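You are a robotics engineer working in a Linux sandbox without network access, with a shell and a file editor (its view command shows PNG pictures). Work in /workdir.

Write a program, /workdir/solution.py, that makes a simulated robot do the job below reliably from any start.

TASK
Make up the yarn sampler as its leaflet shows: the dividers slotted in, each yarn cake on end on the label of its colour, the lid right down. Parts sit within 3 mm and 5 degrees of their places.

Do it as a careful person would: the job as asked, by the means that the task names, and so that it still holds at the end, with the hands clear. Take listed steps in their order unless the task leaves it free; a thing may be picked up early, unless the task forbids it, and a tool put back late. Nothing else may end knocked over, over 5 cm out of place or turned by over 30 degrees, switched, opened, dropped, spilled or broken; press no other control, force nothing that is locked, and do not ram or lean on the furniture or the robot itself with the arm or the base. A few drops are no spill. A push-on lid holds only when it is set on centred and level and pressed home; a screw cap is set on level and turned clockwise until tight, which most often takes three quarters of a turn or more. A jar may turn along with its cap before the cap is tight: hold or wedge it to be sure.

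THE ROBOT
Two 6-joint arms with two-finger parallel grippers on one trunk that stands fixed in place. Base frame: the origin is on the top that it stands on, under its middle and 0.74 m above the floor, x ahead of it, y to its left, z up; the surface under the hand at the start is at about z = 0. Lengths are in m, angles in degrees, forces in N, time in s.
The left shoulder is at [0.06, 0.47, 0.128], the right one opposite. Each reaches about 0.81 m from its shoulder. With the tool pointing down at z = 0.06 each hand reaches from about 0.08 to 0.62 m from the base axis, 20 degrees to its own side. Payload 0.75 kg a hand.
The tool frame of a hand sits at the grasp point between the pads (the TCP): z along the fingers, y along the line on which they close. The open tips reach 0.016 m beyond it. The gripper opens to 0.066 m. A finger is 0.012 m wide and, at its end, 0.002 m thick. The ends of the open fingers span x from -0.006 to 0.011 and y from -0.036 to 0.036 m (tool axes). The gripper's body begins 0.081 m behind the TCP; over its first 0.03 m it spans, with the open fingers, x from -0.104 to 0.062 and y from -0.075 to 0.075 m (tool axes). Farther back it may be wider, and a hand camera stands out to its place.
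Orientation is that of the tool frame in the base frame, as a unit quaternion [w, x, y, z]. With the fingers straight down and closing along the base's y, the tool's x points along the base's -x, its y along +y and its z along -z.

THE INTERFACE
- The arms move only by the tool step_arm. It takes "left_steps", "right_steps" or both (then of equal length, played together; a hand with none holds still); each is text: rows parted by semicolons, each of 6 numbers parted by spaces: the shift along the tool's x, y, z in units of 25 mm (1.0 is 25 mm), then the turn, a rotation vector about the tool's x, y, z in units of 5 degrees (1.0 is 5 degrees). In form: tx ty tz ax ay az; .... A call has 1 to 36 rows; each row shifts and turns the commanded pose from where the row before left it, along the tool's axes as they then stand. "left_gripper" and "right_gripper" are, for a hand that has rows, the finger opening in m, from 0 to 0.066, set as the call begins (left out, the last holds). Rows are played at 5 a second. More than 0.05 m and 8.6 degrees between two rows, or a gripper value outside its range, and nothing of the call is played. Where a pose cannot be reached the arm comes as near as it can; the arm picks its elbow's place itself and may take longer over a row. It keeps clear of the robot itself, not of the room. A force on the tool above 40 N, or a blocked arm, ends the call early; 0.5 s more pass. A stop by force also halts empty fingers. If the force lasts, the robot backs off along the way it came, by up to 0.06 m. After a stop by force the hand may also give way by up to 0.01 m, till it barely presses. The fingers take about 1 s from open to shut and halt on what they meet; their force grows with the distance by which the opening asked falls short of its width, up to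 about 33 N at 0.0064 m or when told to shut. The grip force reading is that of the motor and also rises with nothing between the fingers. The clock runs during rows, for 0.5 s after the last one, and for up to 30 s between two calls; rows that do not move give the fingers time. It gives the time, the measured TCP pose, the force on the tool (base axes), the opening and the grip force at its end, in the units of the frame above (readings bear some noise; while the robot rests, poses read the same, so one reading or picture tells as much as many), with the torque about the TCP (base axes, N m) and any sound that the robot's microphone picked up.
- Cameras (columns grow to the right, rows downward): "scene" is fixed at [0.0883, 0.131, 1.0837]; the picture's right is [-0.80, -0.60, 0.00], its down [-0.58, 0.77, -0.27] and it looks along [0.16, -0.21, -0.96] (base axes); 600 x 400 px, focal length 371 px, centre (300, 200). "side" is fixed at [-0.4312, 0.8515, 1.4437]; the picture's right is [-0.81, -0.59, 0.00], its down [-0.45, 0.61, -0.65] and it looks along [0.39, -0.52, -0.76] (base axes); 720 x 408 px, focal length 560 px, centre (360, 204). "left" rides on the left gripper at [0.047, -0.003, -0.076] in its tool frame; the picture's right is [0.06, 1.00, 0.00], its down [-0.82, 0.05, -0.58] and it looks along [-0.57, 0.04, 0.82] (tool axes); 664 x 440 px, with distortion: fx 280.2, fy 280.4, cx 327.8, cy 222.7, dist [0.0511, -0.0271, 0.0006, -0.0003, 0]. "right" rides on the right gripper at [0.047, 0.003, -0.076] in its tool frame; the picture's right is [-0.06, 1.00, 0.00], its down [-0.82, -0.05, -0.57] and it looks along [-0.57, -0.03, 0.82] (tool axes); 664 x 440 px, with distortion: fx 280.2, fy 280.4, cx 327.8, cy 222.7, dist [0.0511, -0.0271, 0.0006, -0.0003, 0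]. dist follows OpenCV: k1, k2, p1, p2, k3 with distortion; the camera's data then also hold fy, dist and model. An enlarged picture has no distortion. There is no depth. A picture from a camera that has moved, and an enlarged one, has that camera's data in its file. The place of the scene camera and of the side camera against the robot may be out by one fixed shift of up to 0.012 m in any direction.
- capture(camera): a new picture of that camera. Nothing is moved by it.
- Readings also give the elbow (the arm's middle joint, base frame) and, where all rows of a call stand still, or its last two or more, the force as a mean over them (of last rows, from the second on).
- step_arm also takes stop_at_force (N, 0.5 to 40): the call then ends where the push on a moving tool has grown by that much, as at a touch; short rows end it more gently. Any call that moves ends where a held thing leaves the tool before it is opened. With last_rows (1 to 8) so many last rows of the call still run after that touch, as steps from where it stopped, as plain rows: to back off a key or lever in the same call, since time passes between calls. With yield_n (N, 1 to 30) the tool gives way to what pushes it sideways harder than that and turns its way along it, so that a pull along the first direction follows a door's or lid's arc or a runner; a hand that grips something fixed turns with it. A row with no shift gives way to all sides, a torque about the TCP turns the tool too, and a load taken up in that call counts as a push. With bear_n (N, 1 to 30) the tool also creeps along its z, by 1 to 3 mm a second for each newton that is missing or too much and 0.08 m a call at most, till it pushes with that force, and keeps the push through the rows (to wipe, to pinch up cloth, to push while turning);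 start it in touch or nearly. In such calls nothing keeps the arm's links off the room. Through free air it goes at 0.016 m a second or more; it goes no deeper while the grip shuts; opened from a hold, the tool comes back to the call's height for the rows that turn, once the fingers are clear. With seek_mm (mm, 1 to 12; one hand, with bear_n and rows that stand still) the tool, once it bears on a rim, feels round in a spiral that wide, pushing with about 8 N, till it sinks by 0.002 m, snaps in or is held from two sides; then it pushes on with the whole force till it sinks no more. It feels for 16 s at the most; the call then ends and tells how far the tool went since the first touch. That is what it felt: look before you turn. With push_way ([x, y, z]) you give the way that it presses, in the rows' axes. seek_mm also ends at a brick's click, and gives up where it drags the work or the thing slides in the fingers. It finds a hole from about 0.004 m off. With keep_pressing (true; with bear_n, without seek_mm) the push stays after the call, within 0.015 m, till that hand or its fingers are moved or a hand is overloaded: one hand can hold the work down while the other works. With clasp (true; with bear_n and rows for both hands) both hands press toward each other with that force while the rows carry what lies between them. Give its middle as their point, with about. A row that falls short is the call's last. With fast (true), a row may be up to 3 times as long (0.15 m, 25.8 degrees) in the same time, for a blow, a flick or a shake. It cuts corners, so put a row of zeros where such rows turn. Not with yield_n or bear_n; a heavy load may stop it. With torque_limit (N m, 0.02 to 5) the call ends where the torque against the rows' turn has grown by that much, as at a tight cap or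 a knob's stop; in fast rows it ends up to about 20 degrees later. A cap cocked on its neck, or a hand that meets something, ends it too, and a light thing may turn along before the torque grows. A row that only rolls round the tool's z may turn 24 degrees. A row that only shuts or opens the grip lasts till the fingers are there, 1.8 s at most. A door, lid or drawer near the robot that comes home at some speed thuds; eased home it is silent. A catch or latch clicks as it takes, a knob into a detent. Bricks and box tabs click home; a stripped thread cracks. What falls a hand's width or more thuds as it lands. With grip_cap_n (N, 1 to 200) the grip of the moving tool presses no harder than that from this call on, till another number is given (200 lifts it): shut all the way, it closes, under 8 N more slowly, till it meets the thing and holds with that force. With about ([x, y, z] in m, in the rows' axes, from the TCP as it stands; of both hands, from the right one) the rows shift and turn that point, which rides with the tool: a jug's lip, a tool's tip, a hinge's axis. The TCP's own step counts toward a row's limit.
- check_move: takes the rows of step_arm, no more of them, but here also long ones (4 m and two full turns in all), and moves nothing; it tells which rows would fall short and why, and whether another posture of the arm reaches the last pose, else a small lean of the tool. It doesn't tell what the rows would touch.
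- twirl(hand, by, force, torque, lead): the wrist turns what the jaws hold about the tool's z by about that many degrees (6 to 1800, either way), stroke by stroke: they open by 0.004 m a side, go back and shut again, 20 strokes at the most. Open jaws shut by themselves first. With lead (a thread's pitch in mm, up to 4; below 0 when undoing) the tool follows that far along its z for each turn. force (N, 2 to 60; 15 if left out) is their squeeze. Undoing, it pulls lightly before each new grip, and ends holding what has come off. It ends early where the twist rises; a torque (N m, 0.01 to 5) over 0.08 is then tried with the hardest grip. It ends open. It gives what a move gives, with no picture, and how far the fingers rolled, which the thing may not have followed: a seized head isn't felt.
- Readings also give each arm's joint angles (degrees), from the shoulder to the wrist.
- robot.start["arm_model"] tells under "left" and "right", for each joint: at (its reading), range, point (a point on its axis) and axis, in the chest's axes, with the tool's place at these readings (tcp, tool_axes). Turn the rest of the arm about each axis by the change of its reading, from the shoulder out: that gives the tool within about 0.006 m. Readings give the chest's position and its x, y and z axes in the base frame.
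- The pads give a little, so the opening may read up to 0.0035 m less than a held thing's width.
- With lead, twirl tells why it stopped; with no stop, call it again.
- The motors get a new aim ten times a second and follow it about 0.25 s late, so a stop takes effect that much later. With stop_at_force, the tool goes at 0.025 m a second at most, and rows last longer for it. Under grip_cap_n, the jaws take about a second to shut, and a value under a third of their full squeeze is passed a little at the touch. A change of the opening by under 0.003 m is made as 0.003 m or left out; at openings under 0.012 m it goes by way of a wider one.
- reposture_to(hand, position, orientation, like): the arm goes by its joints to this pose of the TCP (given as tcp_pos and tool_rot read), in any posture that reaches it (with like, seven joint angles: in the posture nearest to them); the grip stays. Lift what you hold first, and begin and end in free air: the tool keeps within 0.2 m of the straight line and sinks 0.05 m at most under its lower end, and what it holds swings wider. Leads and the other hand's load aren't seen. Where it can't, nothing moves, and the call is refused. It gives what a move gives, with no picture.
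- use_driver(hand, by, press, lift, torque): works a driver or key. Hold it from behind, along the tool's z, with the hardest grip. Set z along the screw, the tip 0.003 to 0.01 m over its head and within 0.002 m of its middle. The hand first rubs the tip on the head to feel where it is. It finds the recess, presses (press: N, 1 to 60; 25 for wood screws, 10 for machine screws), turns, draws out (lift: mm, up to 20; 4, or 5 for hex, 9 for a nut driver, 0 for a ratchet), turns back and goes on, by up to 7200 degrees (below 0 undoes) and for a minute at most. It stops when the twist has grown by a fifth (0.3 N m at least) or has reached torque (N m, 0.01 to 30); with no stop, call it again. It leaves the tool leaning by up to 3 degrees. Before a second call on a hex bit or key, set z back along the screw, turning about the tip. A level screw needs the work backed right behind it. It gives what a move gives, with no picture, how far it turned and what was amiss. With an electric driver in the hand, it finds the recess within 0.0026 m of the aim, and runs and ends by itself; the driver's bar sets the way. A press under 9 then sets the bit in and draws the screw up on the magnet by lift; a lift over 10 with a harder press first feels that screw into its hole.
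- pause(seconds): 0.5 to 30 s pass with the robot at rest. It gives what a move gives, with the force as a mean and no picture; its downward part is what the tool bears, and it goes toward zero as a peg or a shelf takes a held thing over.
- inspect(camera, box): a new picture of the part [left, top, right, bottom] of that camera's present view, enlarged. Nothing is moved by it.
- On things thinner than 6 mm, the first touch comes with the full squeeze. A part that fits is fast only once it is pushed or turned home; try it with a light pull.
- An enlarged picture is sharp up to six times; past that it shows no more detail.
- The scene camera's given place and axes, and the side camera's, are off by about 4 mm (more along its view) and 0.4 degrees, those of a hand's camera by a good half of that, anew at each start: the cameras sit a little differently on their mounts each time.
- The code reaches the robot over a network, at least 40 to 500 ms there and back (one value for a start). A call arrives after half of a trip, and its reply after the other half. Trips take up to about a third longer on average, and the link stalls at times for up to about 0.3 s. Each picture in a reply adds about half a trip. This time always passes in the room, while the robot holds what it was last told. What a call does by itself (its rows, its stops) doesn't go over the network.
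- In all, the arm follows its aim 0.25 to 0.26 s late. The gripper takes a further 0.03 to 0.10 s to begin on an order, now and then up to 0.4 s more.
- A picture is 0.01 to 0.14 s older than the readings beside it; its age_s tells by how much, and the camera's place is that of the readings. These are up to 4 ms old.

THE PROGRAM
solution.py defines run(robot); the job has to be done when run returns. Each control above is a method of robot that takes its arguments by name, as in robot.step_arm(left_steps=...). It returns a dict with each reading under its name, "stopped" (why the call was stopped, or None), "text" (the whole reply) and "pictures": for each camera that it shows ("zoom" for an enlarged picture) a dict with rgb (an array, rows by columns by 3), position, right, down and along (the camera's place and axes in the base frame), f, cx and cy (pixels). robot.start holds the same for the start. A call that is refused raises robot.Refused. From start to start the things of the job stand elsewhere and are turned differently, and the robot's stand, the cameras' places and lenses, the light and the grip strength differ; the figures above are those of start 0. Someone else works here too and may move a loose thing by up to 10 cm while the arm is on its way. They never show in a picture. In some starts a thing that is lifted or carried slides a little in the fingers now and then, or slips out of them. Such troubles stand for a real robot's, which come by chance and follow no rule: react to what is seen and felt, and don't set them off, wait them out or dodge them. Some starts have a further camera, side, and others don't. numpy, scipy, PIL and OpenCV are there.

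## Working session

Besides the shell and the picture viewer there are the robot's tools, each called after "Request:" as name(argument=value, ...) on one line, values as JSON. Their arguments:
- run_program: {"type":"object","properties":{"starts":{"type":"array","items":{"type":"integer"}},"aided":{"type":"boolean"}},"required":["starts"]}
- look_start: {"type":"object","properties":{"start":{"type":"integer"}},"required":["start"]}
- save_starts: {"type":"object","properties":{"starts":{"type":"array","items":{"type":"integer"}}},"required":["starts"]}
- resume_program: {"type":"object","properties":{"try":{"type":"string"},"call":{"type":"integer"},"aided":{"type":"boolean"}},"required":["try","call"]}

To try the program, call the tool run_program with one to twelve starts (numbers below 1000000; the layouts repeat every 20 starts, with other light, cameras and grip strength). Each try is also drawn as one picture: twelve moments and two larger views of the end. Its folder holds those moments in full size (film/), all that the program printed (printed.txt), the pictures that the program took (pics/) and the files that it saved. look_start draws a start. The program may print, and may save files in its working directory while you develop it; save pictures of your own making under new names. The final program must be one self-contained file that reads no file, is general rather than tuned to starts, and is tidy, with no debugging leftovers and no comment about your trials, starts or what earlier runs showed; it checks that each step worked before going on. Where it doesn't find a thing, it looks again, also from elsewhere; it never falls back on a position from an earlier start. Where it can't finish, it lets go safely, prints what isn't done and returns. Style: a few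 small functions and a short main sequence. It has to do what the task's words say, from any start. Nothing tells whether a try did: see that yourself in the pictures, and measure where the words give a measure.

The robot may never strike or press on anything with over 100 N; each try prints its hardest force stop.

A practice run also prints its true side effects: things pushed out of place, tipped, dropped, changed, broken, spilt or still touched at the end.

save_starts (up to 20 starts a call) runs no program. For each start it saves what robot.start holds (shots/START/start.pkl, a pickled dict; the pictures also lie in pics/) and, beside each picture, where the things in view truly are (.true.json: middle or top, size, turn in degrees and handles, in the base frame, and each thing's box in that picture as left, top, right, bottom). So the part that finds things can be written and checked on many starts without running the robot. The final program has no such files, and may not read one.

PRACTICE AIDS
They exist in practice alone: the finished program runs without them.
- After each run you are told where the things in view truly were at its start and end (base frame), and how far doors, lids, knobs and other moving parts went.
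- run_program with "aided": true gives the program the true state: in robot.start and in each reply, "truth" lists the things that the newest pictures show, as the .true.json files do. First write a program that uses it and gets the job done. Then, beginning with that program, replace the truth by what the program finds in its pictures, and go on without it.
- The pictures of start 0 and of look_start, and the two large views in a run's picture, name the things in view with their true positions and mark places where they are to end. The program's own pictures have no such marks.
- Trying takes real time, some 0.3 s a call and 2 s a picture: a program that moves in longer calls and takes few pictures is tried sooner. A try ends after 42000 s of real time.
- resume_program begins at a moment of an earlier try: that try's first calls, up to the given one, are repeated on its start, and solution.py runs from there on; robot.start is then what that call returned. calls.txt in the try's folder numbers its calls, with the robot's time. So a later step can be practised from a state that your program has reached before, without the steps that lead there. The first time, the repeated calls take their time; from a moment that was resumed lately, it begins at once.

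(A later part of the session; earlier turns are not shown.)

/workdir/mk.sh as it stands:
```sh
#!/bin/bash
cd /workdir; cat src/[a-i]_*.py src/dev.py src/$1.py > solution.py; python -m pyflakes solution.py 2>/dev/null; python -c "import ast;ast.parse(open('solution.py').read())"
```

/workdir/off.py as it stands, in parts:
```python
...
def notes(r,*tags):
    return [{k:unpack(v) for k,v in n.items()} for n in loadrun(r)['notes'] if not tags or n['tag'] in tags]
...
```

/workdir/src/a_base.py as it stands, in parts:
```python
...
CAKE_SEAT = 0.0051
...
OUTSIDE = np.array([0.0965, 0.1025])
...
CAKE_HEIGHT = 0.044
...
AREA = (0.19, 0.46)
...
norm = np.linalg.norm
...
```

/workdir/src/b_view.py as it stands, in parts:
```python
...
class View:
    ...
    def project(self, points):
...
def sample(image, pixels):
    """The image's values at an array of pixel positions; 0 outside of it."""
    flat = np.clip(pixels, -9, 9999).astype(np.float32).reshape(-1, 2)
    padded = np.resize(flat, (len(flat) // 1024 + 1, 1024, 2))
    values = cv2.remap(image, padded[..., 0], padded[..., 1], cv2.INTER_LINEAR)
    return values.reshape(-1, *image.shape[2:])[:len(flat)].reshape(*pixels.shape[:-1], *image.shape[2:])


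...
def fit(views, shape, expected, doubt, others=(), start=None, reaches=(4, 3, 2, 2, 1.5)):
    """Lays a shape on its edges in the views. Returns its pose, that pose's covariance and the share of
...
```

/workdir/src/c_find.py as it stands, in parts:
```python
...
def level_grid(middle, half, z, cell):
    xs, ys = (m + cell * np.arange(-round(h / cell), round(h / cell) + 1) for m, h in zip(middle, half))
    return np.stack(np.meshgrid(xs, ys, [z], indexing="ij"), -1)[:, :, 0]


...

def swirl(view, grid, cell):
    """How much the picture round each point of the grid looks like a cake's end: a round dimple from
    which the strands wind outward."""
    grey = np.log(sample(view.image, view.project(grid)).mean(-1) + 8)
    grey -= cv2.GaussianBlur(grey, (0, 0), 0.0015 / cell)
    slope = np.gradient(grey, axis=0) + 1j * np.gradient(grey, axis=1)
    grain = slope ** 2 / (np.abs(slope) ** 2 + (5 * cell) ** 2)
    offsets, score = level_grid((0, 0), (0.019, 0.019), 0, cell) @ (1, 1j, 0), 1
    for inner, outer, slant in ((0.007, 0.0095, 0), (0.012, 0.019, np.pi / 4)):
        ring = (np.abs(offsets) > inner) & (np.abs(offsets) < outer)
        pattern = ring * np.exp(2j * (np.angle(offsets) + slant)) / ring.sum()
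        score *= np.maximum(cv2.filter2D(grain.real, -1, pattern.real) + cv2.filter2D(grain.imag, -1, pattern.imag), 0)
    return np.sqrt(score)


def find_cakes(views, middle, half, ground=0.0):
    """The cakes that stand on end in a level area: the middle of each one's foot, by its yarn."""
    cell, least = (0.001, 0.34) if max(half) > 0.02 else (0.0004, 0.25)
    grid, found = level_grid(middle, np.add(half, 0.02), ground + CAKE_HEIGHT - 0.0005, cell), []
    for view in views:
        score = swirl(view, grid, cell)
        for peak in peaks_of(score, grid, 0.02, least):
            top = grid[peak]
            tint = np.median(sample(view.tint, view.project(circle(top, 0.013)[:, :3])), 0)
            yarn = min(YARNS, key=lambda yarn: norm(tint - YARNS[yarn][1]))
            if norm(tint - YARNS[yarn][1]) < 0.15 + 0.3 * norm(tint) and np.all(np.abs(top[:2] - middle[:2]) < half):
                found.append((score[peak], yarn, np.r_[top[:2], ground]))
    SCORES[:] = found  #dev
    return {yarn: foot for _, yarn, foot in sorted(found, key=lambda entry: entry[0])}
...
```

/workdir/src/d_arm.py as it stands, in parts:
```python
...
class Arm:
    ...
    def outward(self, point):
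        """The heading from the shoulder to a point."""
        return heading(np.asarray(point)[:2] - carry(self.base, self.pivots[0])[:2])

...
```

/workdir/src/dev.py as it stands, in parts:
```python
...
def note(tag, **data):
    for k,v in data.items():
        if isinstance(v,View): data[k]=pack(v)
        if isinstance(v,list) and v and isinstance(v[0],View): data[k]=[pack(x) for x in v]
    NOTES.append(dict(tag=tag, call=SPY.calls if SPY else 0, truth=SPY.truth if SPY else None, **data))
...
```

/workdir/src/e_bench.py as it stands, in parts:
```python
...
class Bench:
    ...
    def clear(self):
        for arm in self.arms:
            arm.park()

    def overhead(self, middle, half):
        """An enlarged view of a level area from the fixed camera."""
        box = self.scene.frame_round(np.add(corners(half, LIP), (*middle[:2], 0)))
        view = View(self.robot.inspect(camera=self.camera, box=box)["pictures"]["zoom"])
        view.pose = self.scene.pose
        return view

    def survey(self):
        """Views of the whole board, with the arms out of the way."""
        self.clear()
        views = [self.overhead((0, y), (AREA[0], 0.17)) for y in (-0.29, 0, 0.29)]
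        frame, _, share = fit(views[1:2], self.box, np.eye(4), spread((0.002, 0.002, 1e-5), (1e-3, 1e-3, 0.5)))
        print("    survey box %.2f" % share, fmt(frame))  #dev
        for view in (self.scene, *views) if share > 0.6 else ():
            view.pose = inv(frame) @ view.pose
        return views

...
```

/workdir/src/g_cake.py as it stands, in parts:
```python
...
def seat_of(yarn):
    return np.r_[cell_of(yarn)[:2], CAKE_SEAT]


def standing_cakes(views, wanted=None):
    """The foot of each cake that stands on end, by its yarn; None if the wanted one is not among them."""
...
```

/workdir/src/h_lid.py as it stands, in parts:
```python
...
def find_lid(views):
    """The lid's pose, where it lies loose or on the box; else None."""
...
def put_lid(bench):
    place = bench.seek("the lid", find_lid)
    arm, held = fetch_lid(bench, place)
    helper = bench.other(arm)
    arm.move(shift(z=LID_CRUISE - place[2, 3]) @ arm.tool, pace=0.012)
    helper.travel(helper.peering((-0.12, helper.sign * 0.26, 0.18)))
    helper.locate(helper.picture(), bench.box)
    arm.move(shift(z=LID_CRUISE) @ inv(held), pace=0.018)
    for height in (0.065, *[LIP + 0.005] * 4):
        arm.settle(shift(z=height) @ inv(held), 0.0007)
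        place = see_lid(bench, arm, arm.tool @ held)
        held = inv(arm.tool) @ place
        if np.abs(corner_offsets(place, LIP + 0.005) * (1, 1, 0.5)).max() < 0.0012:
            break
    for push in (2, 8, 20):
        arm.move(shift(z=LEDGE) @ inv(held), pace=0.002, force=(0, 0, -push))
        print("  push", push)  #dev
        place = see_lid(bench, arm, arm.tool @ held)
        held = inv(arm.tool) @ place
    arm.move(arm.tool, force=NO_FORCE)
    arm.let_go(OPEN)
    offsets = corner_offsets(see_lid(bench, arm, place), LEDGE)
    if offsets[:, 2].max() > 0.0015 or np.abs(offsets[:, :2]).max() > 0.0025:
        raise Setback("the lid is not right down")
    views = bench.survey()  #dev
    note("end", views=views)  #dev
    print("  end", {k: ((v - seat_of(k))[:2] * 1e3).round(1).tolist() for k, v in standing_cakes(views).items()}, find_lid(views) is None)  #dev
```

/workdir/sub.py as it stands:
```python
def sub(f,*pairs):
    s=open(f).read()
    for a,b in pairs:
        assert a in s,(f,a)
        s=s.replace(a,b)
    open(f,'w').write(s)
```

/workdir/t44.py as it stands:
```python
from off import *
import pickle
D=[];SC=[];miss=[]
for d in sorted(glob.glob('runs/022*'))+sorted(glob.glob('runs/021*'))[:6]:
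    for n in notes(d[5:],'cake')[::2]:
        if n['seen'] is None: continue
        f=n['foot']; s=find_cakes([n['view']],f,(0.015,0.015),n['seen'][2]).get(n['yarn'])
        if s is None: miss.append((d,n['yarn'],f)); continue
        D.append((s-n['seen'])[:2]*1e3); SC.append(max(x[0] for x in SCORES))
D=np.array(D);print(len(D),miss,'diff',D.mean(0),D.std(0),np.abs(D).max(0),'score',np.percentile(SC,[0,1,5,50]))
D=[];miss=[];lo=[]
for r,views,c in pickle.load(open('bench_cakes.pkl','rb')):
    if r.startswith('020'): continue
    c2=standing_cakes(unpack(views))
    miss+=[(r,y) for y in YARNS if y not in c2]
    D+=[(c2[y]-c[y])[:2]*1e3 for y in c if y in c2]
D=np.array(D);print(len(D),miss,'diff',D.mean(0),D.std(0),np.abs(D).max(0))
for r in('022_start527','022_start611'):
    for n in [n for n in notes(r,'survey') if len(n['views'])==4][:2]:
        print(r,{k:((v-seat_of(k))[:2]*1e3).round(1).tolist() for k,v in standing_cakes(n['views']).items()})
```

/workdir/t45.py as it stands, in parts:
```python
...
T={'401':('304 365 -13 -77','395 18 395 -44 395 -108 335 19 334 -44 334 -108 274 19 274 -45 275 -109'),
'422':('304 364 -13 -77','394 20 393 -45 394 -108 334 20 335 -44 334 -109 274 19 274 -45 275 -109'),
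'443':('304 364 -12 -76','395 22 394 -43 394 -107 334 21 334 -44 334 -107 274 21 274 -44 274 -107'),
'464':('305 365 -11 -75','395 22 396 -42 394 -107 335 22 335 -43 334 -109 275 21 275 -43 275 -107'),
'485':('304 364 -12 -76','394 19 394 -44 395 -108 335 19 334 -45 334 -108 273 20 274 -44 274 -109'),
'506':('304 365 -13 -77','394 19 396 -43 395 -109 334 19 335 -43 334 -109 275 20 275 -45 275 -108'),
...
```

```bash
cd /workdir && cat > t46.py <<'E'
exec(open('t45.py').read().split('O=[];')[0])
data=[]
for s,(d,c) in T.items():
    d=np.array(d.split(),float);c=np.array(c.split(),float).reshape(9,2)-(d[:2].mean(),d[2:].mean())
    N=[n for n in notes('022_start'+s,'survey') if len(n['views'])==3]
    data.append((N[-2]['views'][1],c))
def sw(view,grid,cell,hp,fl,r0,r1,mode):
    grey = np.log(sample(view.image, view.project(grid)).mean(-1) + 8)
    if hp: grey -= cv2.GaussianBlur(grey, (0, 0), hp / cell)
    slope = np.gradient(grey, axis=0) + 1j * np.gradient(grey, axis=1)
    grain = slope ** 2 / (np.abs(slope) ** 2 + (fl * cell) ** 2)
    offsets, out = level_grid((0, 0), (0.019, 0.019), 0, cell) @ (1, 1j, 0), []
    for inner, outer, slant in ((r0, r1, 0), (0.012, 0.019, np.pi / 4)):
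        ring = (np.abs(offsets) > inner) & (np.abs(offsets) < outer)
        pattern = ring * np.exp(2j * (np.angle(offsets) + slant)) / ring.sum()
        out.append(np.maximum(cv2.filter2D(grain.real, -1, pattern.real) + cv2.filter2D(grain.imag, -1, pattern.imag), 0))
    return out[0]*out[1] if mode=='prod' else out[0]*mode+out[1]
for a in [(0,30,.007,.0095,.57),(0.0015,5,.007,.0095,'prod'),(0.0015,15,.007,.0095,'prod'),(0.0015,30,.007,.0095,'prod'),(0.003,15,.007,.0095,'prod'),(0.003,30,.007,.0095,'prod'),(0,30,.007,.0095,'prod'),(0,10,.007,.0095,'prod'),(0.0015,15,.006,.0085,'prod'),(0.0015,15,.008,.0105,'prod'),(0.0015,15,.006,.0105,'prod'),(0.0015,15,.007,.0095,0),(0.0015,5,.007,.0095,0),(0.0015,15,.007,.0095,0.3)]:
    E=[]
    for v,c in data:
        for t in c:
            grid=level_grid(t/1e3,(0.026,0.026),CAKE_SEAT+CAKE_HEIGHT-0.0005,0.0004)
            sc=sw(v,grid,0.0004,*a); sc[:50]=0;sc[-50:]=0;sc[:,:50]=0;sc[:,-50:]=0
            E.append(grid[np.unravel_index(sc.argmax(),sc.shape)][:2]*1e3-t)
    E=np.array(E);print(a,E.mean(0),E.std(0),np.sqrt((E**2).sum(1).mean()).round(2),norm(E,axis=1).max().round(2))
E
python t46.py
```

```text
(0, 30, 0.007, 0.0095, 0.57) [-0.08  0.2 ] [0.4  0.52] 0.69 1.44
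(0.0015, 5, 0.007, 0.0095, 'prod') [-0.26  0.06] [0.47 0.61] 0.81 2.0
(0.0015, 15, 0.007, 0.0095, 'prod') [-0.26  0.09] [0.45 0.56] 0.77 1.7
(0.0015, 30, 0.007, 0.0095, 'prod') [-0.31  0.07] [0.44 0.55] 0.77 1.7
(0.003, 15, 0.007, 0.0095, 'prod') [-0.2   0.16] [0.43 0.57] 0.76 1.65
(0.003, 30, 0.007, 0.0095, 'prod') [-0.19  0.16] [0.43 0.54] 0.73 1.7
(0, 30, 0.007, 0.0095, 'prod') [-0.08  0.2 ] [0.41 0.52] 0.69 1.44
(0, 10, 0.007, 0.0095, 'prod') [-0.1  0.2] [0.41 0.53] 0.71 1.44
(0.0015, 15, 0.006, 0.0085, 'prod') [-0.38  0.1 ] [0.58 0.8 ] 1.06 2.56
(0.0015, 15, 0.008, 0.0105, 'prod') [-0.3   0.09] [0.44 0.55] 0.77 2.0
(0.0015, 15, 0.006, 0.0105, 'prod') [-0.31  0.02] [0.55 0.66] 0.92 2.56
(0.0015, 15, 0.007, 0.0095, 0) [-0.01 -0.16] [0.57 0.57] 0.82 1.79
(0.0015, 5, 0.007, 0.0095, 0) [-0.03 -0.11] [0.55 0.57] 0.8 1.79
(0.0015, 15, 0.007, 0.0095, 0.3) [-0.2   0.03] [0.44 0.56] 0.74 1.7
```

```bash
cd /workdir && python - <<'E'
from sub import sub
sub('src/c_find.py',
('''def swirl(view, grid, cell):
    """How much the picture round each point of the grid looks like a cake's end: a round dimple from
    which the strands wind outward."""
    grey = np.log(sample(view.image, view.project(grid)).mean(-1) + 8)
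    grey -= cv2.GaussianBlur(grey, (0, 0), 0.0015 / cell)
''','''def swirl(view, grid, cell, unshade):
    """How much the picture round each point of the grid looks like a cake's end: a round dimple from
    which the strands wind outward. With the shading taken out the answer is surer but less exact."""
    grey = np.log(sample(view.image, view.project(grid)).mean(-1) + 8)
    if unshade:
        grey -= cv2.GaussianBlur(grey, (0, 0), 0.0015 / cell)
'''),
('(5 * cell)','(7 * cell)'),
('''    cell, least = (0.001, 0.34) if max(half) > 0.02 else (0.0004, 0.25)
''','''    wide = max(half) > 0.02
    cell, least = (0.001, 0.32) if wide else (0.0004, 0.22)
'''),
('swirl(view, grid, cell)\n','swirl(view, grid, cell, unshade=wide)\n'))
sub('src/e_bench.py',
('''        """Views of the whole board, with the arms out of the way."""
        self.clear()
        views = [self.overhead((0, y), (AREA[0], 0.17)) for y in (-0.29, 0, 0.29)]
        frame, _, share = fit(views[1:2],''','''        """Views of the box and of the whole board, with the arms out of the way."""
        self.clear()
        views = [self.overhead((0, 0), OUTSIDE)] + [self.overhead((0, y), (AREA[0], 0.17)) for y in (-0.29, 0, 0.29)]
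        frame, _, share = fit(views[:1],'''))
E
python t44.py; python t45.py
```

```text
346 [] diff [0.03 0.04] [0.2  0.19] [0.8 0.8] score [0.34 0.38 0.43 0.56]
565 [] diff [ 0.03 -0.05] [0.21 0.23] [0.8 1. ]
022_start527 {'purple': [0.2, -1.0], 'teal': [0.0, -0.4], 'green': [0.0, 0.8], 'blue': [-0.4, -0.8], 'orange': [-1.4, -1.6], 'red': [-1.8, 0.6], 'yellow': [-0.4, 0.8]}
022_start527 {'teal': [0.0, -0.6], 'green': [0.0, 0.6], 'orange': [-1.4, 0.0], 'red': [-1.8, 0.8], 'blue': [-0.2, -0.8], 'yellow': [-0.6, 0.6]}
022_start611 {'purple': [5.6, -1.8], 'cream': [-1.0, 1.2], 'orange': [1.4, 0.4], 'teal': [0.0, -2.0], 'pink': [-0.4, 1.4], 'green': [-1.4, -0.6], 'blue': [-0.2, 0.2], 'yellow': [-0.2, -0.4], 'red': [-1.8, -0.8]}
022_start611 {'purple': [6.4, -1.4], 'pink': [-0.4, 1.4], 'teal': [0.0, -1.6], 'green': [-1.4, -0.6], 'orange': [1.6, 0.2], 'blue': [-0.4, 0.2], 'yellow': [-0.2, -0.4], 'red': [-1.4, -0.8]}
old [-0.15  0.21] [0.39 0.51] 1.697056274847718
new [-0.13  0.21] [0.4  0.51] 1.697056274847718
true off [0.04 0.21] [0.75 0.76] 2.5
```

```bash
cd /workdir && python - <<'E'
from sub import sub
sub('src/h_lid.py',
('''    views = bench.survey()  #dev
    note("end", views=views)  #dev
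    print("  end", {k: ((v - seat_of(k))[:2] * 1e3).round(1).tolist() for k, v in standing_cakes(views).items()}, find_lid(views) is None)  #dev
''','''    note("end", views=bench.survey())  #dev
'''))
E
./mk.sh x10
```

```text
(no output)
```

Request:
run_program(starts=[1013,1034,1055,1076,1097,1118,1139,1140,1161,1182,1203,1225])

```text
start 1013: the program ran to its end; ended at 1255 s after 713 calls; force stops 0; side effects: none; picture: runs/023_start1013/film.png
truly, at the start (base frame, m): pale divider middle [0.198, 0.068, 0.027], turned -90.0 degrees; dark divider middle [0.475, 0.068, 0.027], turned -90.0 degrees; pale divider middle [0.198, -0.156, 0.027], turned -90.0 degrees; dark divider middle [0.475, -0.156, 0.027], turned -90.0 degrees; sample cake middle [0.333, -0.383, 0.033], turned -90.0 degrees; sample cake middle [0.415, -0.219, 0.033], turned -50.0 degrees; sample cake middle [0.251, -0.301, 0.033], turned -10.0 degrees; sample cake middle [0.415, -0.383, 0.033], turned 30.0 degrees; sample cake middle [0.251, -0.219, 0.033], turned 70.0 degrees; sample cake middle [0.333, -0.219, 0.033], turned 110.0 degrees; sample cake middle [0.415, -0.301, 0.033], turned 150.0 degrees; sample cake middle [0.231, -0.376, 0.033], turned 6.0 degrees; sample cake middle [0.333, -0.301, 0.033], turned -130.0 degrees; sampler lid middle [0.335, 0.221, 0.041], turned -90.0 degrees; finishing basket middle [0.625, 0.725, 0.04], turned -90.0 degrees; yellow baby jumper middle [0.622, 0.741, 0.029], its own corners (two of the hem, then the upper outer ends) [[0.58, 0.812, 0.006], [0.688, 0.631, 0.009], [0.673, 0.771, 0.008], [0.665, 0.769, 0.005]], the middle of its top edge [0.659, 0.798, 0.019], 21% lying open
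truly, at the end (base frame, m): pale divider middle [0.304, -0.044, 0.032], turned -90.0 degrees; dark divider middle [0.334, -0.012, 0.032], turned 0.0 degrees; pale divider middle [0.364, -0.044, 0.032], turned -90.0 degrees; dark divider middle [0.334, -0.076, 0.032], turned 180.0 degrees; sample cake middle [0.394, 0.021, 0.038], turned -66.0 degrees; sample cake middle [0.395, -0.044, 0.038], turned -43.0 degrees; sample cake middle [0.395, -0.108, 0.038], turned -10.0 degrees; sample cake middle [0.335, 0.02, 0.038], turned 54.0 degrees; sample cake middle [0.334, -0.044, 0.038], turned 56.0 degrees; sample cake middle [0.334, -0.108, 0.038], turned 110.0 degrees; sample cake middle [0.275, 0.019, 0.038], turned 170.0 degrees; sample cake middle [0.274, -0.044, 0.038], turned 19.0 degrees; sample cake middle [0.275, -0.108, 0.038], turned -121.0 degrees; sampler lid middle [0.334, -0.044, 0.063], turned -90.0 degrees; yellow baby jumper middle [0.622, 0.741, 0.029], its own corners (two of the hem, then the upper outer ends) [[0.58, 0.812, 0.006], [0.688, 0.631, 0.009], [0.673, 0.771, 0.008], [0.665, 0.769, 0.005]], the middle of its top edge [0.659, 0.798, 0.019], 21% lying open; finishing basket middle [0.625, 0.725, 0.04], turned -90.0 degrees
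The sampler is made up.

start 1034: the program ran to its end; ended at 1120 s after 612 calls; force stops 0; side effects: none; picture: runs/023_start1034/film.png
truly, at the start (base frame, m): pale divider middle [0.198, 0.068, 0.027], turned -90.0 degrees; dark divider middle [0.475, 0.068, 0.027], turned -90.0 degrees; pale divider middle [0.198, -0.156, 0.027], turned -90.0 degrees; dark divider middle [0.475, -0.156, 0.027], turned -90.0 degrees; sample cake middle [0.333, -0.383, 0.033], turned -90.0 degrees; sample cake middle [0.415, -0.219, 0.033], turned -50.0 degrees; sample cake middle [0.251, -0.301, 0.033], turned -10.0 degrees; sample cake middle [0.431, -0.378, 0.033], turned 105.0 degrees; sample cake middle [0.251, -0.219, 0.033], turned 70.0 degrees; sample cake middle [0.333, -0.219, 0.033], turned 110.0 degrees; sample cake middle [0.415, -0.301, 0.033], turned 150.0 degrees; sample cake middle [0.251, -0.383, 0.033], turned -170.0 degrees; sample cake middle [0.333, -0.301, 0.033], turned -130.0 degrees; sampler lid middle [0.394, 0.297, 0.041], turned -176.0 degrees; sampler box middle [0.335, -0.044, 0.028], turned -90.0 degrees; sampler board middle [0.34, -0.044, 0.011], turned -90.0 degrees
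truly, at the end (base frame, m): pale divider middle [0.304, -0.045, 0.032], turned -90.0 degrees; dark divider middle [0.334, -0.013, 0.032], turned 0.0 degrees; pale divider middle [0.364, -0.045, 0.032], turned -90.0 degrees; dark divider middle [0.334, -0.077, 0.032], turned -180.0 degrees; sample cake middle [0.394, 0.019, 0.038], turned -66.0 degrees; sample cake middle [0.395, -0.045, 0.038], turned -42.0 degrees; sample cake middle [0.395, -0.108, 0.038], turned -10.0 degrees; sample cake middle [0.335, 0.02, 0.038], turned 134.0 degrees; sample cake middle [0.335, -0.045, 0.038], turned 60.0 degrees; sample cake middle [0.335, -0.109, 0.038], turned 110.0 degrees; sample cake middle [0.275, 0.02, 0.038], turned 167.0 degrees; sample cake middle [0.274, -0.046, 0.038], turned -151.0 degrees; sample cake middle [0.275, -0.109, 0.038], turned -119.0 degrees; sampler lid middle [0.335, -0.045, 0.063], turned 90.0 degrees; yellow baby jumper middle [0.622, 0.741, 0.029], its own corners (two of the hem, then the upper outer ends) [[0.58, 0.812, 0.006], [0.688, 0.631, 0.009], [0.673, 0.771, 0.008], [0.665, 0.769, 0.005]], the middle of its top edge [0.659, 0.798, 0.019], 21% lying open; finishing basket middle [0.625, 0.725, 0.04], turned -90.0 degrees
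The sampler is made up.

start 1055: the program ran to its end; ended at 1289 s after 723 calls; force stops 0; side effects: none; picture: runs/023_start1055/film.png
truly, at the start (base frame, m): pale divider middle [0.198, 0.068, 0.027], turned -90.0 degrees; dark divider middle [0.475, 0.068, 0.027], turned -90.0 degrees; pale divider middle [0.198, -0.156, 0.027], turned -90.0 degrees; dark divider middle [0.475, -0.156, 0.027], turned -90.0 degrees; sample cake middle [0.333, -0.383, 0.033], turned -90.0 degrees; sample cake middle [0.427, -0.209, 0.033], turned 156.0 degrees; sample cake middle [0.251, -0.301, 0.033], turned -10.0 degrees; sample cake middle [0.415, -0.383, 0.033], turned 30.0 degrees; sample cake middle [0.251, -0.219, 0.033], turned 70.0 degrees; sample cake middle [0.333, -0.219, 0.033], turned 110.0 degrees; sample cake middle [0.415, -0.301, 0.033], turned 150.0 degrees; sample cake middle [0.251, -0.383, 0.033], turned -170.0 degrees; sample cake middle [0.333, -0.301, 0.033], turned -130.0 degrees; sampler lid middle [0.335, 0.221, 0.041], turned -90.0 degrees; finishing basket middle [0.625, 0.725, 0.04], turned -90.0 degrees; yellow baby jumper middle [0.622, 0.741, 0.029], its own corners (two of the hem, then the upper outer ends) [[0.58, 0.812, 0.006], [0.688, 0.631, 0.009], [0.673, 0.771, 0.008], [0.665, 0.769, 0.005]], the middle of its top edge [0.659, 0.798, 0.019], 21% lying open
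truly, at the end (base frame, m): pale divider middle [0.364, -0.044, 0.032], turned -90.0 degrees; dark divider middle [0.334, -0.012, 0.032], turned 0.0 degrees; pale divider middle [0.304, -0.044, 0.032], turned -90.0 degrees; dark divider middle [0.334, -0.076, 0.032], turned 180.0 degrees; sample cake middle [0.394, 0.019, 0.038], turned -65.0 degrees; sample cake middle [0.395, -0.045, 0.038], turned 164.0 degrees; sample cake middle [0.396, -0.108, 0.038], turned -10.0 degrees; sample cake middle [0.335, 0.02, 0.038], turned 59.0 degrees; sample cake middle [0.334, -0.045, 0.038], turned 59.0 degrees; sample cake middle [0.335, -0.108, 0.038], turned 109.0 degrees; sample cake middle [0.275, 0.02, 0.038], turned 167.0 degrees; sample cake middle [0.275, -0.045, 0.038], turned -151.0 degrees; sample cake middle [0.275, -0.108, 0.038], turned -119.0 degrees; sampler lid middle [0.334, -0.044, 0.063], turned -90.0 degrees; finishing basket middle [0.625, 0.725, 0.04], turned -90.0 degrees
The sampler is made up.

start 1076: the program ran to its end; ended at 1027 s after 601 calls; force stops 0; side effects: none; picture: runs/023_start1076/film.png
truly, at the start (base frame, m): pale divider middle [0.198, 0.068, 0.027], turned -90.0 degrees; dark divider middle [0.475, 0.068, 0.027], turned -90.0 degrees; pale divider middle [0.198, -0.156, 0.027], turned -90.0 degrees; dark divider middle [0.475, -0.156, 0.027], turned -90.0 degrees; sample cake middle [0.333, -0.383, 0.033], turned -90.0 degrees; sample cake middle [0.421, -0.196, 0.033], turned -71.0 degrees; sample cake middle [0.251, -0.301, 0.033], turned -10.0 degrees; sample cake middle [0.415, -0.383, 0.033], turned 30.0 degrees; sample cake middle [0.244, -0.212, 0.033], turned 93.0 degrees;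 sample cake middle [0.333, -0.219, 0.033], turned 110.0 degrees; sample cake middle [0.442, -0.293, 0.033], turned -145.0 degrees; sample cake middle [0.251, -0.383, 0.033], turned -170.0 degrees; sample cake middle [0.333, -0.301, 0.033], turned -130.0 degrees; sampler lid middle [0.345, 0.249, 0.041], turned -85.0 degrees; sampler box middle [0.335, -0.044, 0.028], turned -90.0 degrees; sampler board middle [0.34, -0.044, 0.011], turned -90.0 degrees
truly, at the end (base frame, m): pale divider middle [0.304, -0.044, 0.032], turned -90.0 degrees; dark divider middle [0.334, -0.012, 0.032], turned 0.0 degrees; pale divider middle [0.364, -0.044, 0.032], turned -90.0 degrees; dark divider middle [0.334, -0.076, 0.032], turned -180.0 degrees; sample cake middle [0.394, 0.021, 0.038], turned -65.0 degrees; sample cake middle [0.395, -0.044, 0.038], turned -66.0 degrees; sample cake middle [0.396, -0.107, 0.038], turned -11.0 degrees; sample cake middle [0.336, 0.021, 0.038], turned 55.0 degrees; sample cake middle [0.334, -0.045, 0.038], turned 93.0 degrees; sample cake middle [0.335, -0.108, 0.038], turned 109.0 degrees; sample cake middle [0.274, 0.02, 0.038], turned -127.0 degrees; sample cake middle [0.275, -0.043, 0.038], turned -152.0 degrees; sample cake middle [0.276, -0.108, 0.038], turned -121.0 degrees; sampler lid middle [0.334, -0.044, 0.063], turned -90.0 degrees; yellow baby jumper middle [0.622, 0.741, 0.029], its own corners (two of the hem, then the upper outer ends) [[0.58, 0.812, 0.006], [0.688, 0.631, 0.009], [0.673, 0.771, 0.008], [0.665, 0.769, 0.005]], the middle of its top edge [0.659, 0.798, 0.019], 21% lying open; finishing basket middle [0.625, 0.725, 0.04], turned -90.0 degrees
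Setback: the teal cake is not where it should be
The sampler is made up.

start 1097: the program ran to its end; ended at 1096 s after 681 calls; force stops 0; side effects: none; picture: runs/023_start1097/film.png
truly, at the start (base frame, m): pale divider middle [0.198, 0.068, 0.027], turned -90.0 degrees; dark divider middle [0.475, 0.068, 0.027], turned -90.0 degrees; pale divider middle [0.198, -0.156, 0.027], turned -90.0 degrees; dark divider middle [0.475, -0.156, 0.027], turned -90.0 degrees; sample cake middle [0.333, -0.383, 0.033], turned -90.0 degrees; sample cake middle [0.415, -0.219, 0.033], turned -50.0 degrees; sample cake middle [0.251, -0.301, 0.033], turned -10.0 degrees; sample cake middle [0.415, -0.383, 0.033], turned 30.0 degrees; sample cake middle [0.251, -0.219, 0.033], turned 70.0 degrees; sample cake middle [0.333, -0.219, 0.033], turned 110.0 degrees; sample cake middle [0.415, -0.301, 0.033], turned 150.0 degrees; sample cake middle [0.251, -0.383, 0.033], turned -170.0 degrees; sample cake middle [0.333, -0.301, 0.033], turned -130.0 degrees; sampler lid middle [0.335, 0.221, 0.041], turned -90.0 degrees; finishing basket middle [0.625, 0.725, 0.04], turned -90.0 degrees; yellow baby jumper middle [0.622, 0.741, 0.029], its own corners (two of the hem, then the upper outer ends) [[0.581, 0.812, 0.006], [0.688, 0.63, 0.009], [0.673, 0.77, 0.008], [0.665, 0.769, 0.005]], the middle of its top edge [0.659, 0.798, 0.019], 21% lying open
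truly, at the end (base frame, m): pale divider middle [0.364, -0.045, 0.032], turned -90.0 degrees; dark divider middle [0.334, -0.012, 0.032], turned 0.0 degrees; pale divider middle [0.304, -0.045, 0.032], turned -90.0 degrees; dark divider middle [0.334, -0.076, 0.032], turned -180.0 degrees; sample cake middle [0.393, 0.02, 0.038], turned -66.0 degrees; sample cake middle [0.395, -0.045, 0.038], turned -43.0 degrees; sample cake middle [0.394, -0.107, 0.038], turned -11.0 degrees; sample cake middle [0.335, 0.02, 0.038], turned 57.0 degrees; sample cake middle [0.335, -0.044, 0.038], turned 58.0 degrees; sample cake middle [0.335, -0.109, 0.038], turned 110.0 degrees; sample cake middle [0.275, 0.02, 0.038], turned 166.0 degrees; sample cake middle [0.275, -0.045, 0.038], turned -152.0 degrees; sample cake middle [0.275, -0.109, 0.038], turned -120.0 degrees; sampler lid middle [0.334, -0.044, 0.063], turned -90.0 degrees; yellow baby jumper middle [0.622, 0.741, 0.029], its own corners (two of the hem, then the upper outer ends) [[0.581, 0.812, 0.006], [0.688, 0.63, 0.009], [0.673, 0.77, 0.008], [0.665, 0.769, 0.005]], the middle of its top edge [0.659, 0.798, 0.019], 21% lying open; finishing basket middle [0.625, 0.725, 0.04], turned -90.0 degrees
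The sampler is made up.

start 1118: the program ran to its end; ended at 1199 s after 758 calls; force stops 0; side effects: none; picture: runs/023_start1118/film.png
truly, at the start (base frame, m): pale divider middle [0.198, 0.068, 0.027], turned -90.0 degrees; dark divider middle [0.475, 0.068, 0.027], turned -90.0 degrees; pale divider middle [0.198, -0.156, 0.027], turned -90.0 degrees; dark divider middle [0.475, -0.156, 0.027], turned -90.0 degrees; sample cake middle [0.333, -0.383, 0.033], turned -90.0 degrees; sample cake middle [0.415, -0.219, 0.033], turned -50.0 degrees; sample cake middle [0.251, -0.301, 0.033], turned -10.0 degrees; sample cake middle [0.415, -0.383, 0.033], turned 30.0 degrees; sample cake middle [0.251, -0.219, 0.033], turned 70.0 degrees; sample cake middle [0.333, -0.219, 0.033], turned 110.0 degrees; sample cake middle [0.415, -0.301, 0.033], turned 150.0 degrees; sample cake middle [0.251, -0.383, 0.033], turned -170.0 degrees; sample cake middle [0.333, -0.301, 0.033], turned -130.0 degrees; sampler lid middle [0.335, 0.221, 0.041], turned -90.0 degrees; finishing basket middle [0.625, 0.725, 0.04], turned -90.0 degrees; yellow baby jumper middle [0.622, 0.741, 0.029], its own corners (two of the hem, then the upper outer ends) [[0.581, 0.812, 0.006], [0.688, 0.63, 0.009], [0.673, 0.77, 0.008], [0.665, 0.769, 0.005]], the middle of its top edge [0.659, 0.798, 0.019], 21% lying open
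truly, at the end (base frame, m): pale divider middle [0.364, -0.044, 0.032], turned -90.0 degrees; dark divider middle [0.334, -0.012, 0.032], turned 0.0 degrees; pale divider middle [0.304, -0.044, 0.032], turned -90.0 degrees; dark divider middle [0.334, -0.075, 0.032], turned -180.0 degrees; sample cake middle [0.394, 0.02, 0.038], turned -66.0 degrees; sample cake middle [0.393, -0.043, 0.038], turned -45.0 degrees; sample cake middle [0.395, -0.106, 0.038], turned -17.0 degrees; sample cake middle [0.333, 0.021, 0.038], turned 57.0 degrees; sample cake middle [0.334, -0.042, 0.038], turned 57.0 degrees; sample cake middle [0.334, -0.108, 0.038], turned 108.0 degrees; sample cake middle [0.273, 0.02, 0.038], turned 166.0 degrees; sample cake middle [0.274, -0.043, 0.038], turned -152.0 degrees; sample cake middle [0.274, -0.107, 0.038], turned -121.0 degrees; sampler lid middle [0.333, -0.043, 0.063], turned -90.0 degrees
Setback: the yellow cake is not where it should be
The sampler is made up.

start 1139: the program ran to its end; ended at 967 s after 601 calls; force stops 0; side effects: none; picture: runs/023_start1139/film.png
truly, at the start (base frame, m): pale divider middle [0.198, 0.068, 0.027], turned -90.0 degrees; dark divider middle [0.475, 0.068, 0.027], turned -90.0 degrees; pale divider middle [0.198, -0.156, 0.027], turned -90.0 degrees; dark divider middle [0.475, -0.156, 0.027], turned -90.0 degrees; sample cake middle [0.333, -0.383, 0.033], turned -90.0 degrees; sample cake middle [0.415, -0.219, 0.033], turned -50.0 degrees; sample cake middle [0.251, -0.301, 0.033], turned -10.0 degrees; sample cake middle [0.415, -0.383, 0.033], turned 30.0 degrees; sample cake middle [0.251, -0.219, 0.033], turned 70.0 degrees; sample cake middle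 [0.333, -0.219, 0.033], turned 110.0 degrees; sample cake middle [0.415, -0.301, 0.033], turned 150.0 degrees; sample cake middle [0.251, -0.383, 0.033], turned -170.0 degrees; sample cake middle [0.333, -0.301, 0.033], turned -130.0 degrees; sampler lid middle [0.335, 0.221, 0.041], turned -90.0 degrees; sampler box middle [0.335, -0.044, 0.028], turned -90.0 degrees; sampler board middle [0.34, -0.044, 0.011], turned -90.0 degrees
truly, at the end (base frame, m): pale divider middle [0.304, -0.045, 0.032], turned -90.0 degrees; dark divider middle [0.334, -0.013, 0.032], turned 0.0 degrees; pale divider middle [0.364, -0.045, 0.032], turned -90.0 degrees; dark divider middle [0.334, -0.077, 0.032], turned 180.0 degrees; sample cake middle [0.394, 0.02, 0.038], turned -66.0 degrees; sample cake middle [0.396, -0.044, 0.038], turned -42.0 degrees; sample cake middle [0.395, -0.108, 0.038], turned -10.0 degrees; sample cake middle [0.335, 0.019, 0.038], turned 59.0 degrees; sample cake middle [0.335, -0.045, 0.038], turned 60.0 degrees; sample cake middle [0.335, -0.109, 0.038], turned 110.0 degrees; sample cake middle [0.275, 0.02, 0.038], turned 167.0 degrees; sample cake middle [0.276, -0.044, 0.038], turned -151.0 degrees; sample cake middle [0.276, -0.108, 0.038], turned -119.0 degrees; sampler lid middle [0.334, -0.045, 0.063], turned -90.0 degrees
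The sampler is made up.

start 1140: the program ran to its end; ended at 1110 s after 715 calls; force stops 0; side effects: none; picture: runs/023_start1140/film.png
truly, at the start (base frame, m): pale divider middle [0.198, 0.068, 0.027], turned -90.0 degrees; dark divider middle [0.475, 0.068, 0.027], turned -90.0 degrees; pale divider middle [0.198, -0.156, 0.027], turned -90.0 degrees; dark divider middle [0.475, -0.156, 0.027], turned -90.0 degrees; sample cake middle [0.333, -0.383, 0.033], turned -90.0 degrees; sample cake middle [0.415, -0.219, 0.033], turned -50.0 degrees; sample cake middle [0.251, -0.301, 0.033], turned -10.0 degrees; sample cake middle [0.415, -0.383, 0.033], turned 30.0 degrees; sample cake middle [0.258, -0.202, 0.033], turned 85.0 degrees; sample cake middle [0.333, -0.219, 0.033], turned 110.0 degrees; sample cake middle [0.415, -0.301, 0.033], turned 150.0 degrees; sample cake middle [0.251, -0.383, 0.033], turned -170.0 degrees; sample cake middle [0.333, -0.301, 0.033], turned -130.0 degrees; sampler lid middle [0.332, 0.303, 0.041], turned -173.0 degrees; finishing basket middle [0.625, 0.725, 0.04], turned -90.0 degrees; yellow baby jumper middle [0.622, 0.741, 0.029], its own corners (two of the hem, then the upper outer ends) [[0.58, 0.812, 0.006], [0.688, 0.631, 0.009], [0.673, 0.771, 0.008], [0.665, 0.769, 0.005]], the middle of its top edge [0.659, 0.798, 0.019], 21% lying open
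truly, at the end (base frame, m): pale divider middle [0.196, 0.076, 0.034], turned -89.0 degrees; dark divider middle [0.364, -0.039, 0.032], turned -90.0 degrees; pale divider middle [0.304, -0.045, 0.032], turned -90.0 degrees; dark divider middle [0.334, -0.077, 0.046], turned 180.0 degrees; sample cake middle [0.333, -0.383, 0.033], turned -90.0 degrees; sample cake middle [0.415, -0.219, 0.033], turned -50.0 degrees; sample cake middle [0.251, -0.301, 0.033], turned -10.0 degrees; sample cake middle [0.415, -0.383, 0.033], turned 30.0 degrees; sample cake middle [0.258, -0.202, 0.033], turned 85.0 degrees; sample cake middle [0.333, -0.219, 0.033], turned 110.0 degrees; sample cake middle [0.415, -0.301, 0.033], turned 150.0 degrees; sample cake middle [0.251, -0.383, 0.033], turned -170.0 degrees; sample cake middle [0.333, -0.301, 0.033], turned -130.0 degrees; sampler lid middle [0.332, 0.303, 0.041], turned -173.0 degrees; yellow baby jumper middle [0.622, 0.741, 0.029], its own corners (two of the hem, then the upper outer ends) [[0.58, 0.812, 0.006], [0.688, 0.631, 0.009], [0.673, 0.771, 0.008], [0.665, 0.769, 0.005]], the middle of its top edge [0.659, 0.798, 0.019], 21% lying open; finishing basket middle [0.625, 0.725, 0.04], turned -90.0 degrees
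Setback: the dark divider is not right down
Setback: the dark divider does not go in
Setback: the dark divider does not go in
Setback: the dark divider does not go in
Not done: a dark divider, a dark divider, the red cake, the orange cake, the yellow cake, the green cake, the

start 1161: the program ran to its end; ended at 1115 s after 690 calls; force stops 0; side effects: none; picture: runs/023_start1161/film.png
truly, at the start (base frame, m): pale divider middle [0.198, 0.068, 0.027], turned -90.0 degrees; dark divider middle [0.475, 0.068, 0.027], turned -90.0 degrees; pale divider middle [0.198, -0.156, 0.027], turned -90.0 degrees; dark divider middle [0.475, -0.156, 0.027], turned -90.0 degrees; sample cake middle [0.333, -0.383, 0.033], turned -90.0 degrees; sample cake middle [0.415, -0.219, 0.033], turned -50.0 degrees; sample cake middle [0.251, -0.301, 0.033], turned -10.0 degrees; sample cake middle [0.415, -0.383, 0.033], turned 30.0 degrees; sample cake middle [0.251, -0.219, 0.033], turned 70.0 degrees; sample cake middle [0.333, -0.219, 0.033], turned 110.0 degrees; sample cake middle [0.415, -0.301, 0.033], turned 150.0 degrees; sample cake middle [0.251, -0.383, 0.033], turned -170.0 degrees; sample cake middle [0.333, -0.301, 0.033], turned -130.0 degrees; sampler lid middle [0.335, 0.25, 0.041], turned -172.0 degrees; finishing basket middle [0.625, 0.725, 0.04], turned -90.0 degrees; yellow baby jumper middle [0.622, 0.741, 0.029], its own corners (two of the hem, then the upper outer ends) [[0.581, 0.812, 0.006], [0.688, 0.63, 0.009], [0.673, 0.77, 0.008], [0.665, 0.769, 0.005]], the middle of its top edge [0.659, 0.798, 0.019], 21% lying open
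truly, at the end (base frame, m): pale divider middle [0.304, -0.044, 0.032], turned -90.0 degrees; dark divider middle [0.334, -0.012, 0.032], turned 0.0 degrees; pale divider middle [0.364, -0.045, 0.032], turned -90.0 degrees; dark divider middle [0.334, -0.076, 0.032], turned 180.0 degrees; sample cake middle [0.395, 0.02, 0.038], turned -67.0 degrees; sample cake middle [0.395, -0.044, 0.038], turned -43.0 degrees; sample cake middle [0.394, -0.108, 0.038], turned -12.0 degrees; sample cake middle [0.335, 0.019, 0.038], turned 59.0 degrees; sample cake middle [0.335, -0.044, 0.038], turned 59.0 degrees; sample cake middle [0.335, -0.108, 0.038], turned 109.0 degrees; sample cake middle [0.274, 0.02, 0.038], turned 166.0 degrees; sample cake middle [0.275, -0.044, 0.038], turned -152.0 degrees; sample cake middle [0.276, -0.108, 0.038], turned -121.0 degrees; sampler lid middle [0.334, -0.044, 0.063], turned 90.0 degrees; yellow baby jumper middle [0.622, 0.741, 0.029], its own corners (two of the hem, then the upper outer ends) [[0.581, 0.812, 0.006], [0.688, 0.63, 0.009], [0.673, 0.77, 0.008], [0.665, 0.769, 0.005]], the middle of its top edge [0.659, 0.798, 0.019], 21% lying open; finishing basket middle [0.625, 0.725, 0.04], turned -90.0 degrees
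The sampler is made up.

start 1182: the program ran to its end; ended at 1176 s after 658 calls; force stops 0; side effects: none; picture: runs/023_start1182/film.png
truly, at the start (base frame, m): pale divider middle [0.198, 0.068, 0.027], turned -90.0 degrees; dark divider middle [0.475, 0.068, 0.027], turned -90.0 degrees; pale divider middle [0.198, -0.156, 0.027], turned -90.0 degrees; dark divider middle [0.475, -0.156, 0.027], turned -90.0 degrees; sample cake middle [0.333, -0.383, 0.033], turned -90.0 degrees; sample cake middle [0.415, -0.219, 0.033], turned -50.0 degrees; sample cake middle [0.251, -0.301, 0.033], turned -10.0 degrees; sample cake middle [0.415, -0.383, 0.033], turned 30.0 degrees; sample cake middle [0.251, -0.219, 0.033], turned 70.0 degrees; sample cake middle [0.333, -0.219, 0.033], turned 110.0 degrees; sample cake middle [0.425, -0.302, 0.033], turned -76.0 degrees; sample cake middle [0.251, -0.383, 0.033], turned -170.0 degrees; sample cake middle [0.333, -0.301, 0.033], turned -130.0 degrees; sampler lid middle [0.306, 0.305, 0.041], turned -156.0 degrees; finishing basket middle [0.625, 0.725, 0.04], turned -90.0 degrees; yellow baby jumper middle [0.622, 0.741, 0.029], its own corners (two of the hem, then the upper outer ends) [[0.58, 0.812, 0.006], [0.688, 0.631, 0.009], [0.673, 0.771, 0.008], [0.665, 0.769, 0.005]], the middle of its top edge [0.659, 0.798, 0.019], 21% lying open
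truly, at the end (base frame, m): pale divider middle [0.364, -0.043, 0.032], turned -90.0 degrees; dark divider middle [0.334, -0.011, 0.032], turned 0.0 degrees; pale divider middle [0.305, -0.043, 0.032], turned -90.0 degrees; dark divider middle [0.334, -0.075, 0.032], turned -180.0 degrees; sample cake middle [0.394, 0.022, 0.038], turned -65.0 degrees; sample cake middle [0.394, -0.042, 0.038], turned -42.0 degrees; sample cake middle [0.394, -0.107, 0.038], turned -11.0 degrees; sample cake middle [0.334, 0.021, 0.038], turned 58.0 degrees; sample cake middle [0.333, -0.043, 0.038], turned 58.0 degrees; sample cake middle [0.333, -0.107, 0.038], turned 109.0 degrees; sample cake middle [0.274, 0.022, 0.038], turned -59.0 degrees; sample cake middle [0.275, -0.042, 0.038], turned -149.0 degrees; sample cake middle [0.276, -0.107, 0.038], turned -121.0 degrees; sampler lid middle [0.334, -0.043, 0.063], turned 90.0 degrees; yellow baby jumper middle [0.622, 0.741, 0.029], its own corners (two of the hem, then the upper outer ends) [[0.58, 0.812, 0.006], [0.688, 0.631, 0.009], [0.673, 0.771, 0.008], [0.665, 0.769, 0.005]], the middle of its top edge [0.659, 0.798, 0.019], 21% lying open; finishing basket middle [0.625, 0.725, 0.04], turned -90.0 degrees
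   !! stopped 564 stopped in row 8 (left hand): the held thing left the tool; the commanded pose is now the me
Setback: stopped in row 8 (left hand): the held thing left the tool; the commanded pose is now the measured on
The sampler is made up.

start 1203: the program ran to its end; ended at 1191 s after 673 calls; force stops 0; side effects: none; picture: runs/023_start1203/film.png
truly, at the start (base frame, m): pale divider middle [0.198, 0.068, 0.027], turned -90.0 degrees; dark divider middle [0.475, 0.068, 0.027], turned -90.0 degrees; pale divider middle [0.198, -0.156, 0.027], turned -90.0 degrees; dark divider middle [0.475, -0.156, 0.027], turned -90.0 degrees; sample cake middle [0.333, -0.383, 0.033], turned -90.0 degrees; sample cake middle [0.415, -0.219, 0.033], turned -50.0 degrees; sample cake middle [0.251, -0.301, 0.033], turned -10.0 degrees; sample cake middle [0.415, -0.383, 0.033], turned 30.0 degrees; sample cake middle [0.251, -0.219, 0.033], turned 70.0 degrees; sample cake middle [0.333, -0.219, 0.033], turned 110.0 degrees; sample cake middle [0.415, -0.301, 0.033], turned 150.0 degrees; sample cake middle [0.251, -0.383, 0.033], turned -170.0 degrees; sample cake middle [0.333, -0.301, 0.033], turned -130.0 degrees; sampler lid middle [0.281, 0.294, 0.041], turned -15.0 degrees; sampler box middle [0.335, -0.044, 0.028], turned -90.0 degrees; finishing basket middle [0.625, 0.725, 0.04], turned -90.0 degrees
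truly, at the end (base frame, m): pale divider middle [0.364, -0.043, 0.032], turned -90.0 degrees; dark divider middle [0.334, -0.011, 0.032], turned 0.0 degrees; pale divider middle [0.304, -0.043, 0.032], turned -90.0 degrees; dark divider middle [0.334, -0.075, 0.032], turned 180.0 degrees; sample cake middle [0.393, 0.02, 0.038], turned -65.0 degrees; sample cake middle [0.394, -0.043, 0.038], turned -43.0 degrees; sample cake middle [0.395, -0.106, 0.038], turned -11.0 degrees; sample cake middle [0.334, 0.022, 0.038], turned 57.0 degrees; sample cake middle [0.335, -0.043, 0.038], turned 59.0 degrees; sample cake middle [0.334, -0.107, 0.038], turned 110.0 degrees; sample cake middle [0.274, 0.021, 0.038], turned 166.0 degrees; sample cake middle [0.275, -0.044, 0.038], turned -152.0 degrees; sample cake middle [0.275, -0.107, 0.038], turned -120.0 degrees; sampler lid middle [0.334, -0.043, 0.063], turned -90.0 degrees; yellow baby jumper middle [0.622, 0.741, 0.029], its own corners (two of the hem, then the upper outer ends) [[0.581, 0.812, 0.006], [0.688, 0.63, 0.009], [0.673, 0.77, 0.008], [0.665, 0.769, 0.005]], the middle of its top edge [0.659, 0.798, 0.019], 21% lying open; finishing basket middle [0.625, 0.725, 0.04], turned -90.0 degrees
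The sampler is made up.

start 1225: the program ran to its end; ended at 1313 s after 805 calls; force stops 0; side effects: none; picture: runs/023_start1225/film.png
truly, at the start (base frame, m): pale divider middle [0.198, 0.068, 0.027], turned -90.0 degrees; dark divider middle [0.475, 0.068, 0.027], turned -90.0 degrees; pale divider middle [0.198, -0.156, 0.027], turned -90.0 degrees; dark divider middle [0.475, -0.156, 0.027], turned -90.0 degrees; sample cake middle [0.333, -0.383, 0.033], turned -90.0 degrees; sample cake middle [0.421, -0.206, 0.033], turned 94.0 degrees; sample cake middle [0.251, -0.301, 0.033], turned -10.0 degrees; sample cake middle [0.415, -0.383, 0.033], turned 30.0 degrees; sample cake middle [0.251, -0.219, 0.033], turned 70.0 degrees; sample cake middle [0.333, -0.219, 0.033], turned 110.0 degrees; sample cake middle [0.415, -0.301, 0.033], turned 150.0 degrees; sample cake middle [0.251, -0.383, 0.033], turned -170.0 degrees; sample cake middle [0.333, -0.301, 0.033], turned -130.0 degrees; sampler lid middle [0.341, 0.272, 0.041], turned 76.0 degrees; finishing basket middle [0.625, 0.725, 0.04], turned -90.0 degrees; yellow baby jumper middle [0.622, 0.741, 0.029], its own corners (two of the hem, then the upper outer ends) [[0.581, 0.812, 0.006], [0.688, 0.63, 0.009], [0.673, 0.77, 0.008], [0.665, 0.769, 0.005]], the middle of its top edge [0.659, 0.798, 0.019], 21% lying open
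truly, at the end (base frame, m): pale divider middle [0.304, -0.045, 0.032], turned -90.0 degrees; dark divider middle [0.334, -0.012, 0.032], turned 0.0 degrees; pale divider middle [0.364, -0.045, 0.032], turned -90.0 degrees; dark divider middle [0.334, -0.076, 0.032], turned -180.0 degrees; sample cake middle [0.393, 0.02, 0.038], turned -66.0 degrees; sample cake middle [0.394, -0.044, 0.038], turned 99.0 degrees; sample cake middle [0.394, -0.107, 0.038], turned -11.0 degrees; sample cake middle [0.335, 0.02, 0.038], turned 58.0 degrees; sample cake middle [0.335, -0.044, 0.038], turned 57.0 degrees; sample cake middle [0.335, -0.108, 0.038], turned 111.0 degrees; sample cake middle [0.274, 0.02, 0.038], turned 166.0 degrees; sample cake middle [0.274, -0.044, 0.038], turned -149.0 degrees; sample cake middle [0.274, -0.108, 0.038], turned -120.0 degrees; sampler lid middle [0.334, -0.044, 0.063], turned 90.0 degrees; yellow baby jumper middle [0.622, 0.741, 0.029], its own corners (two of the hem, then the upper outer ends) [[0.581, 0.812, 0.006], [0.688, 0.63, 0.009], [0.673, 0.77, 0.008], [0.665, 0.769, 0.005]], the middle of its top edge [0.659, 0.798, 0.019], 21% lying open; finishing basket middle [0.625, 0.725, 0.04], turned -90.0 degrees
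The sampler is made up.
```

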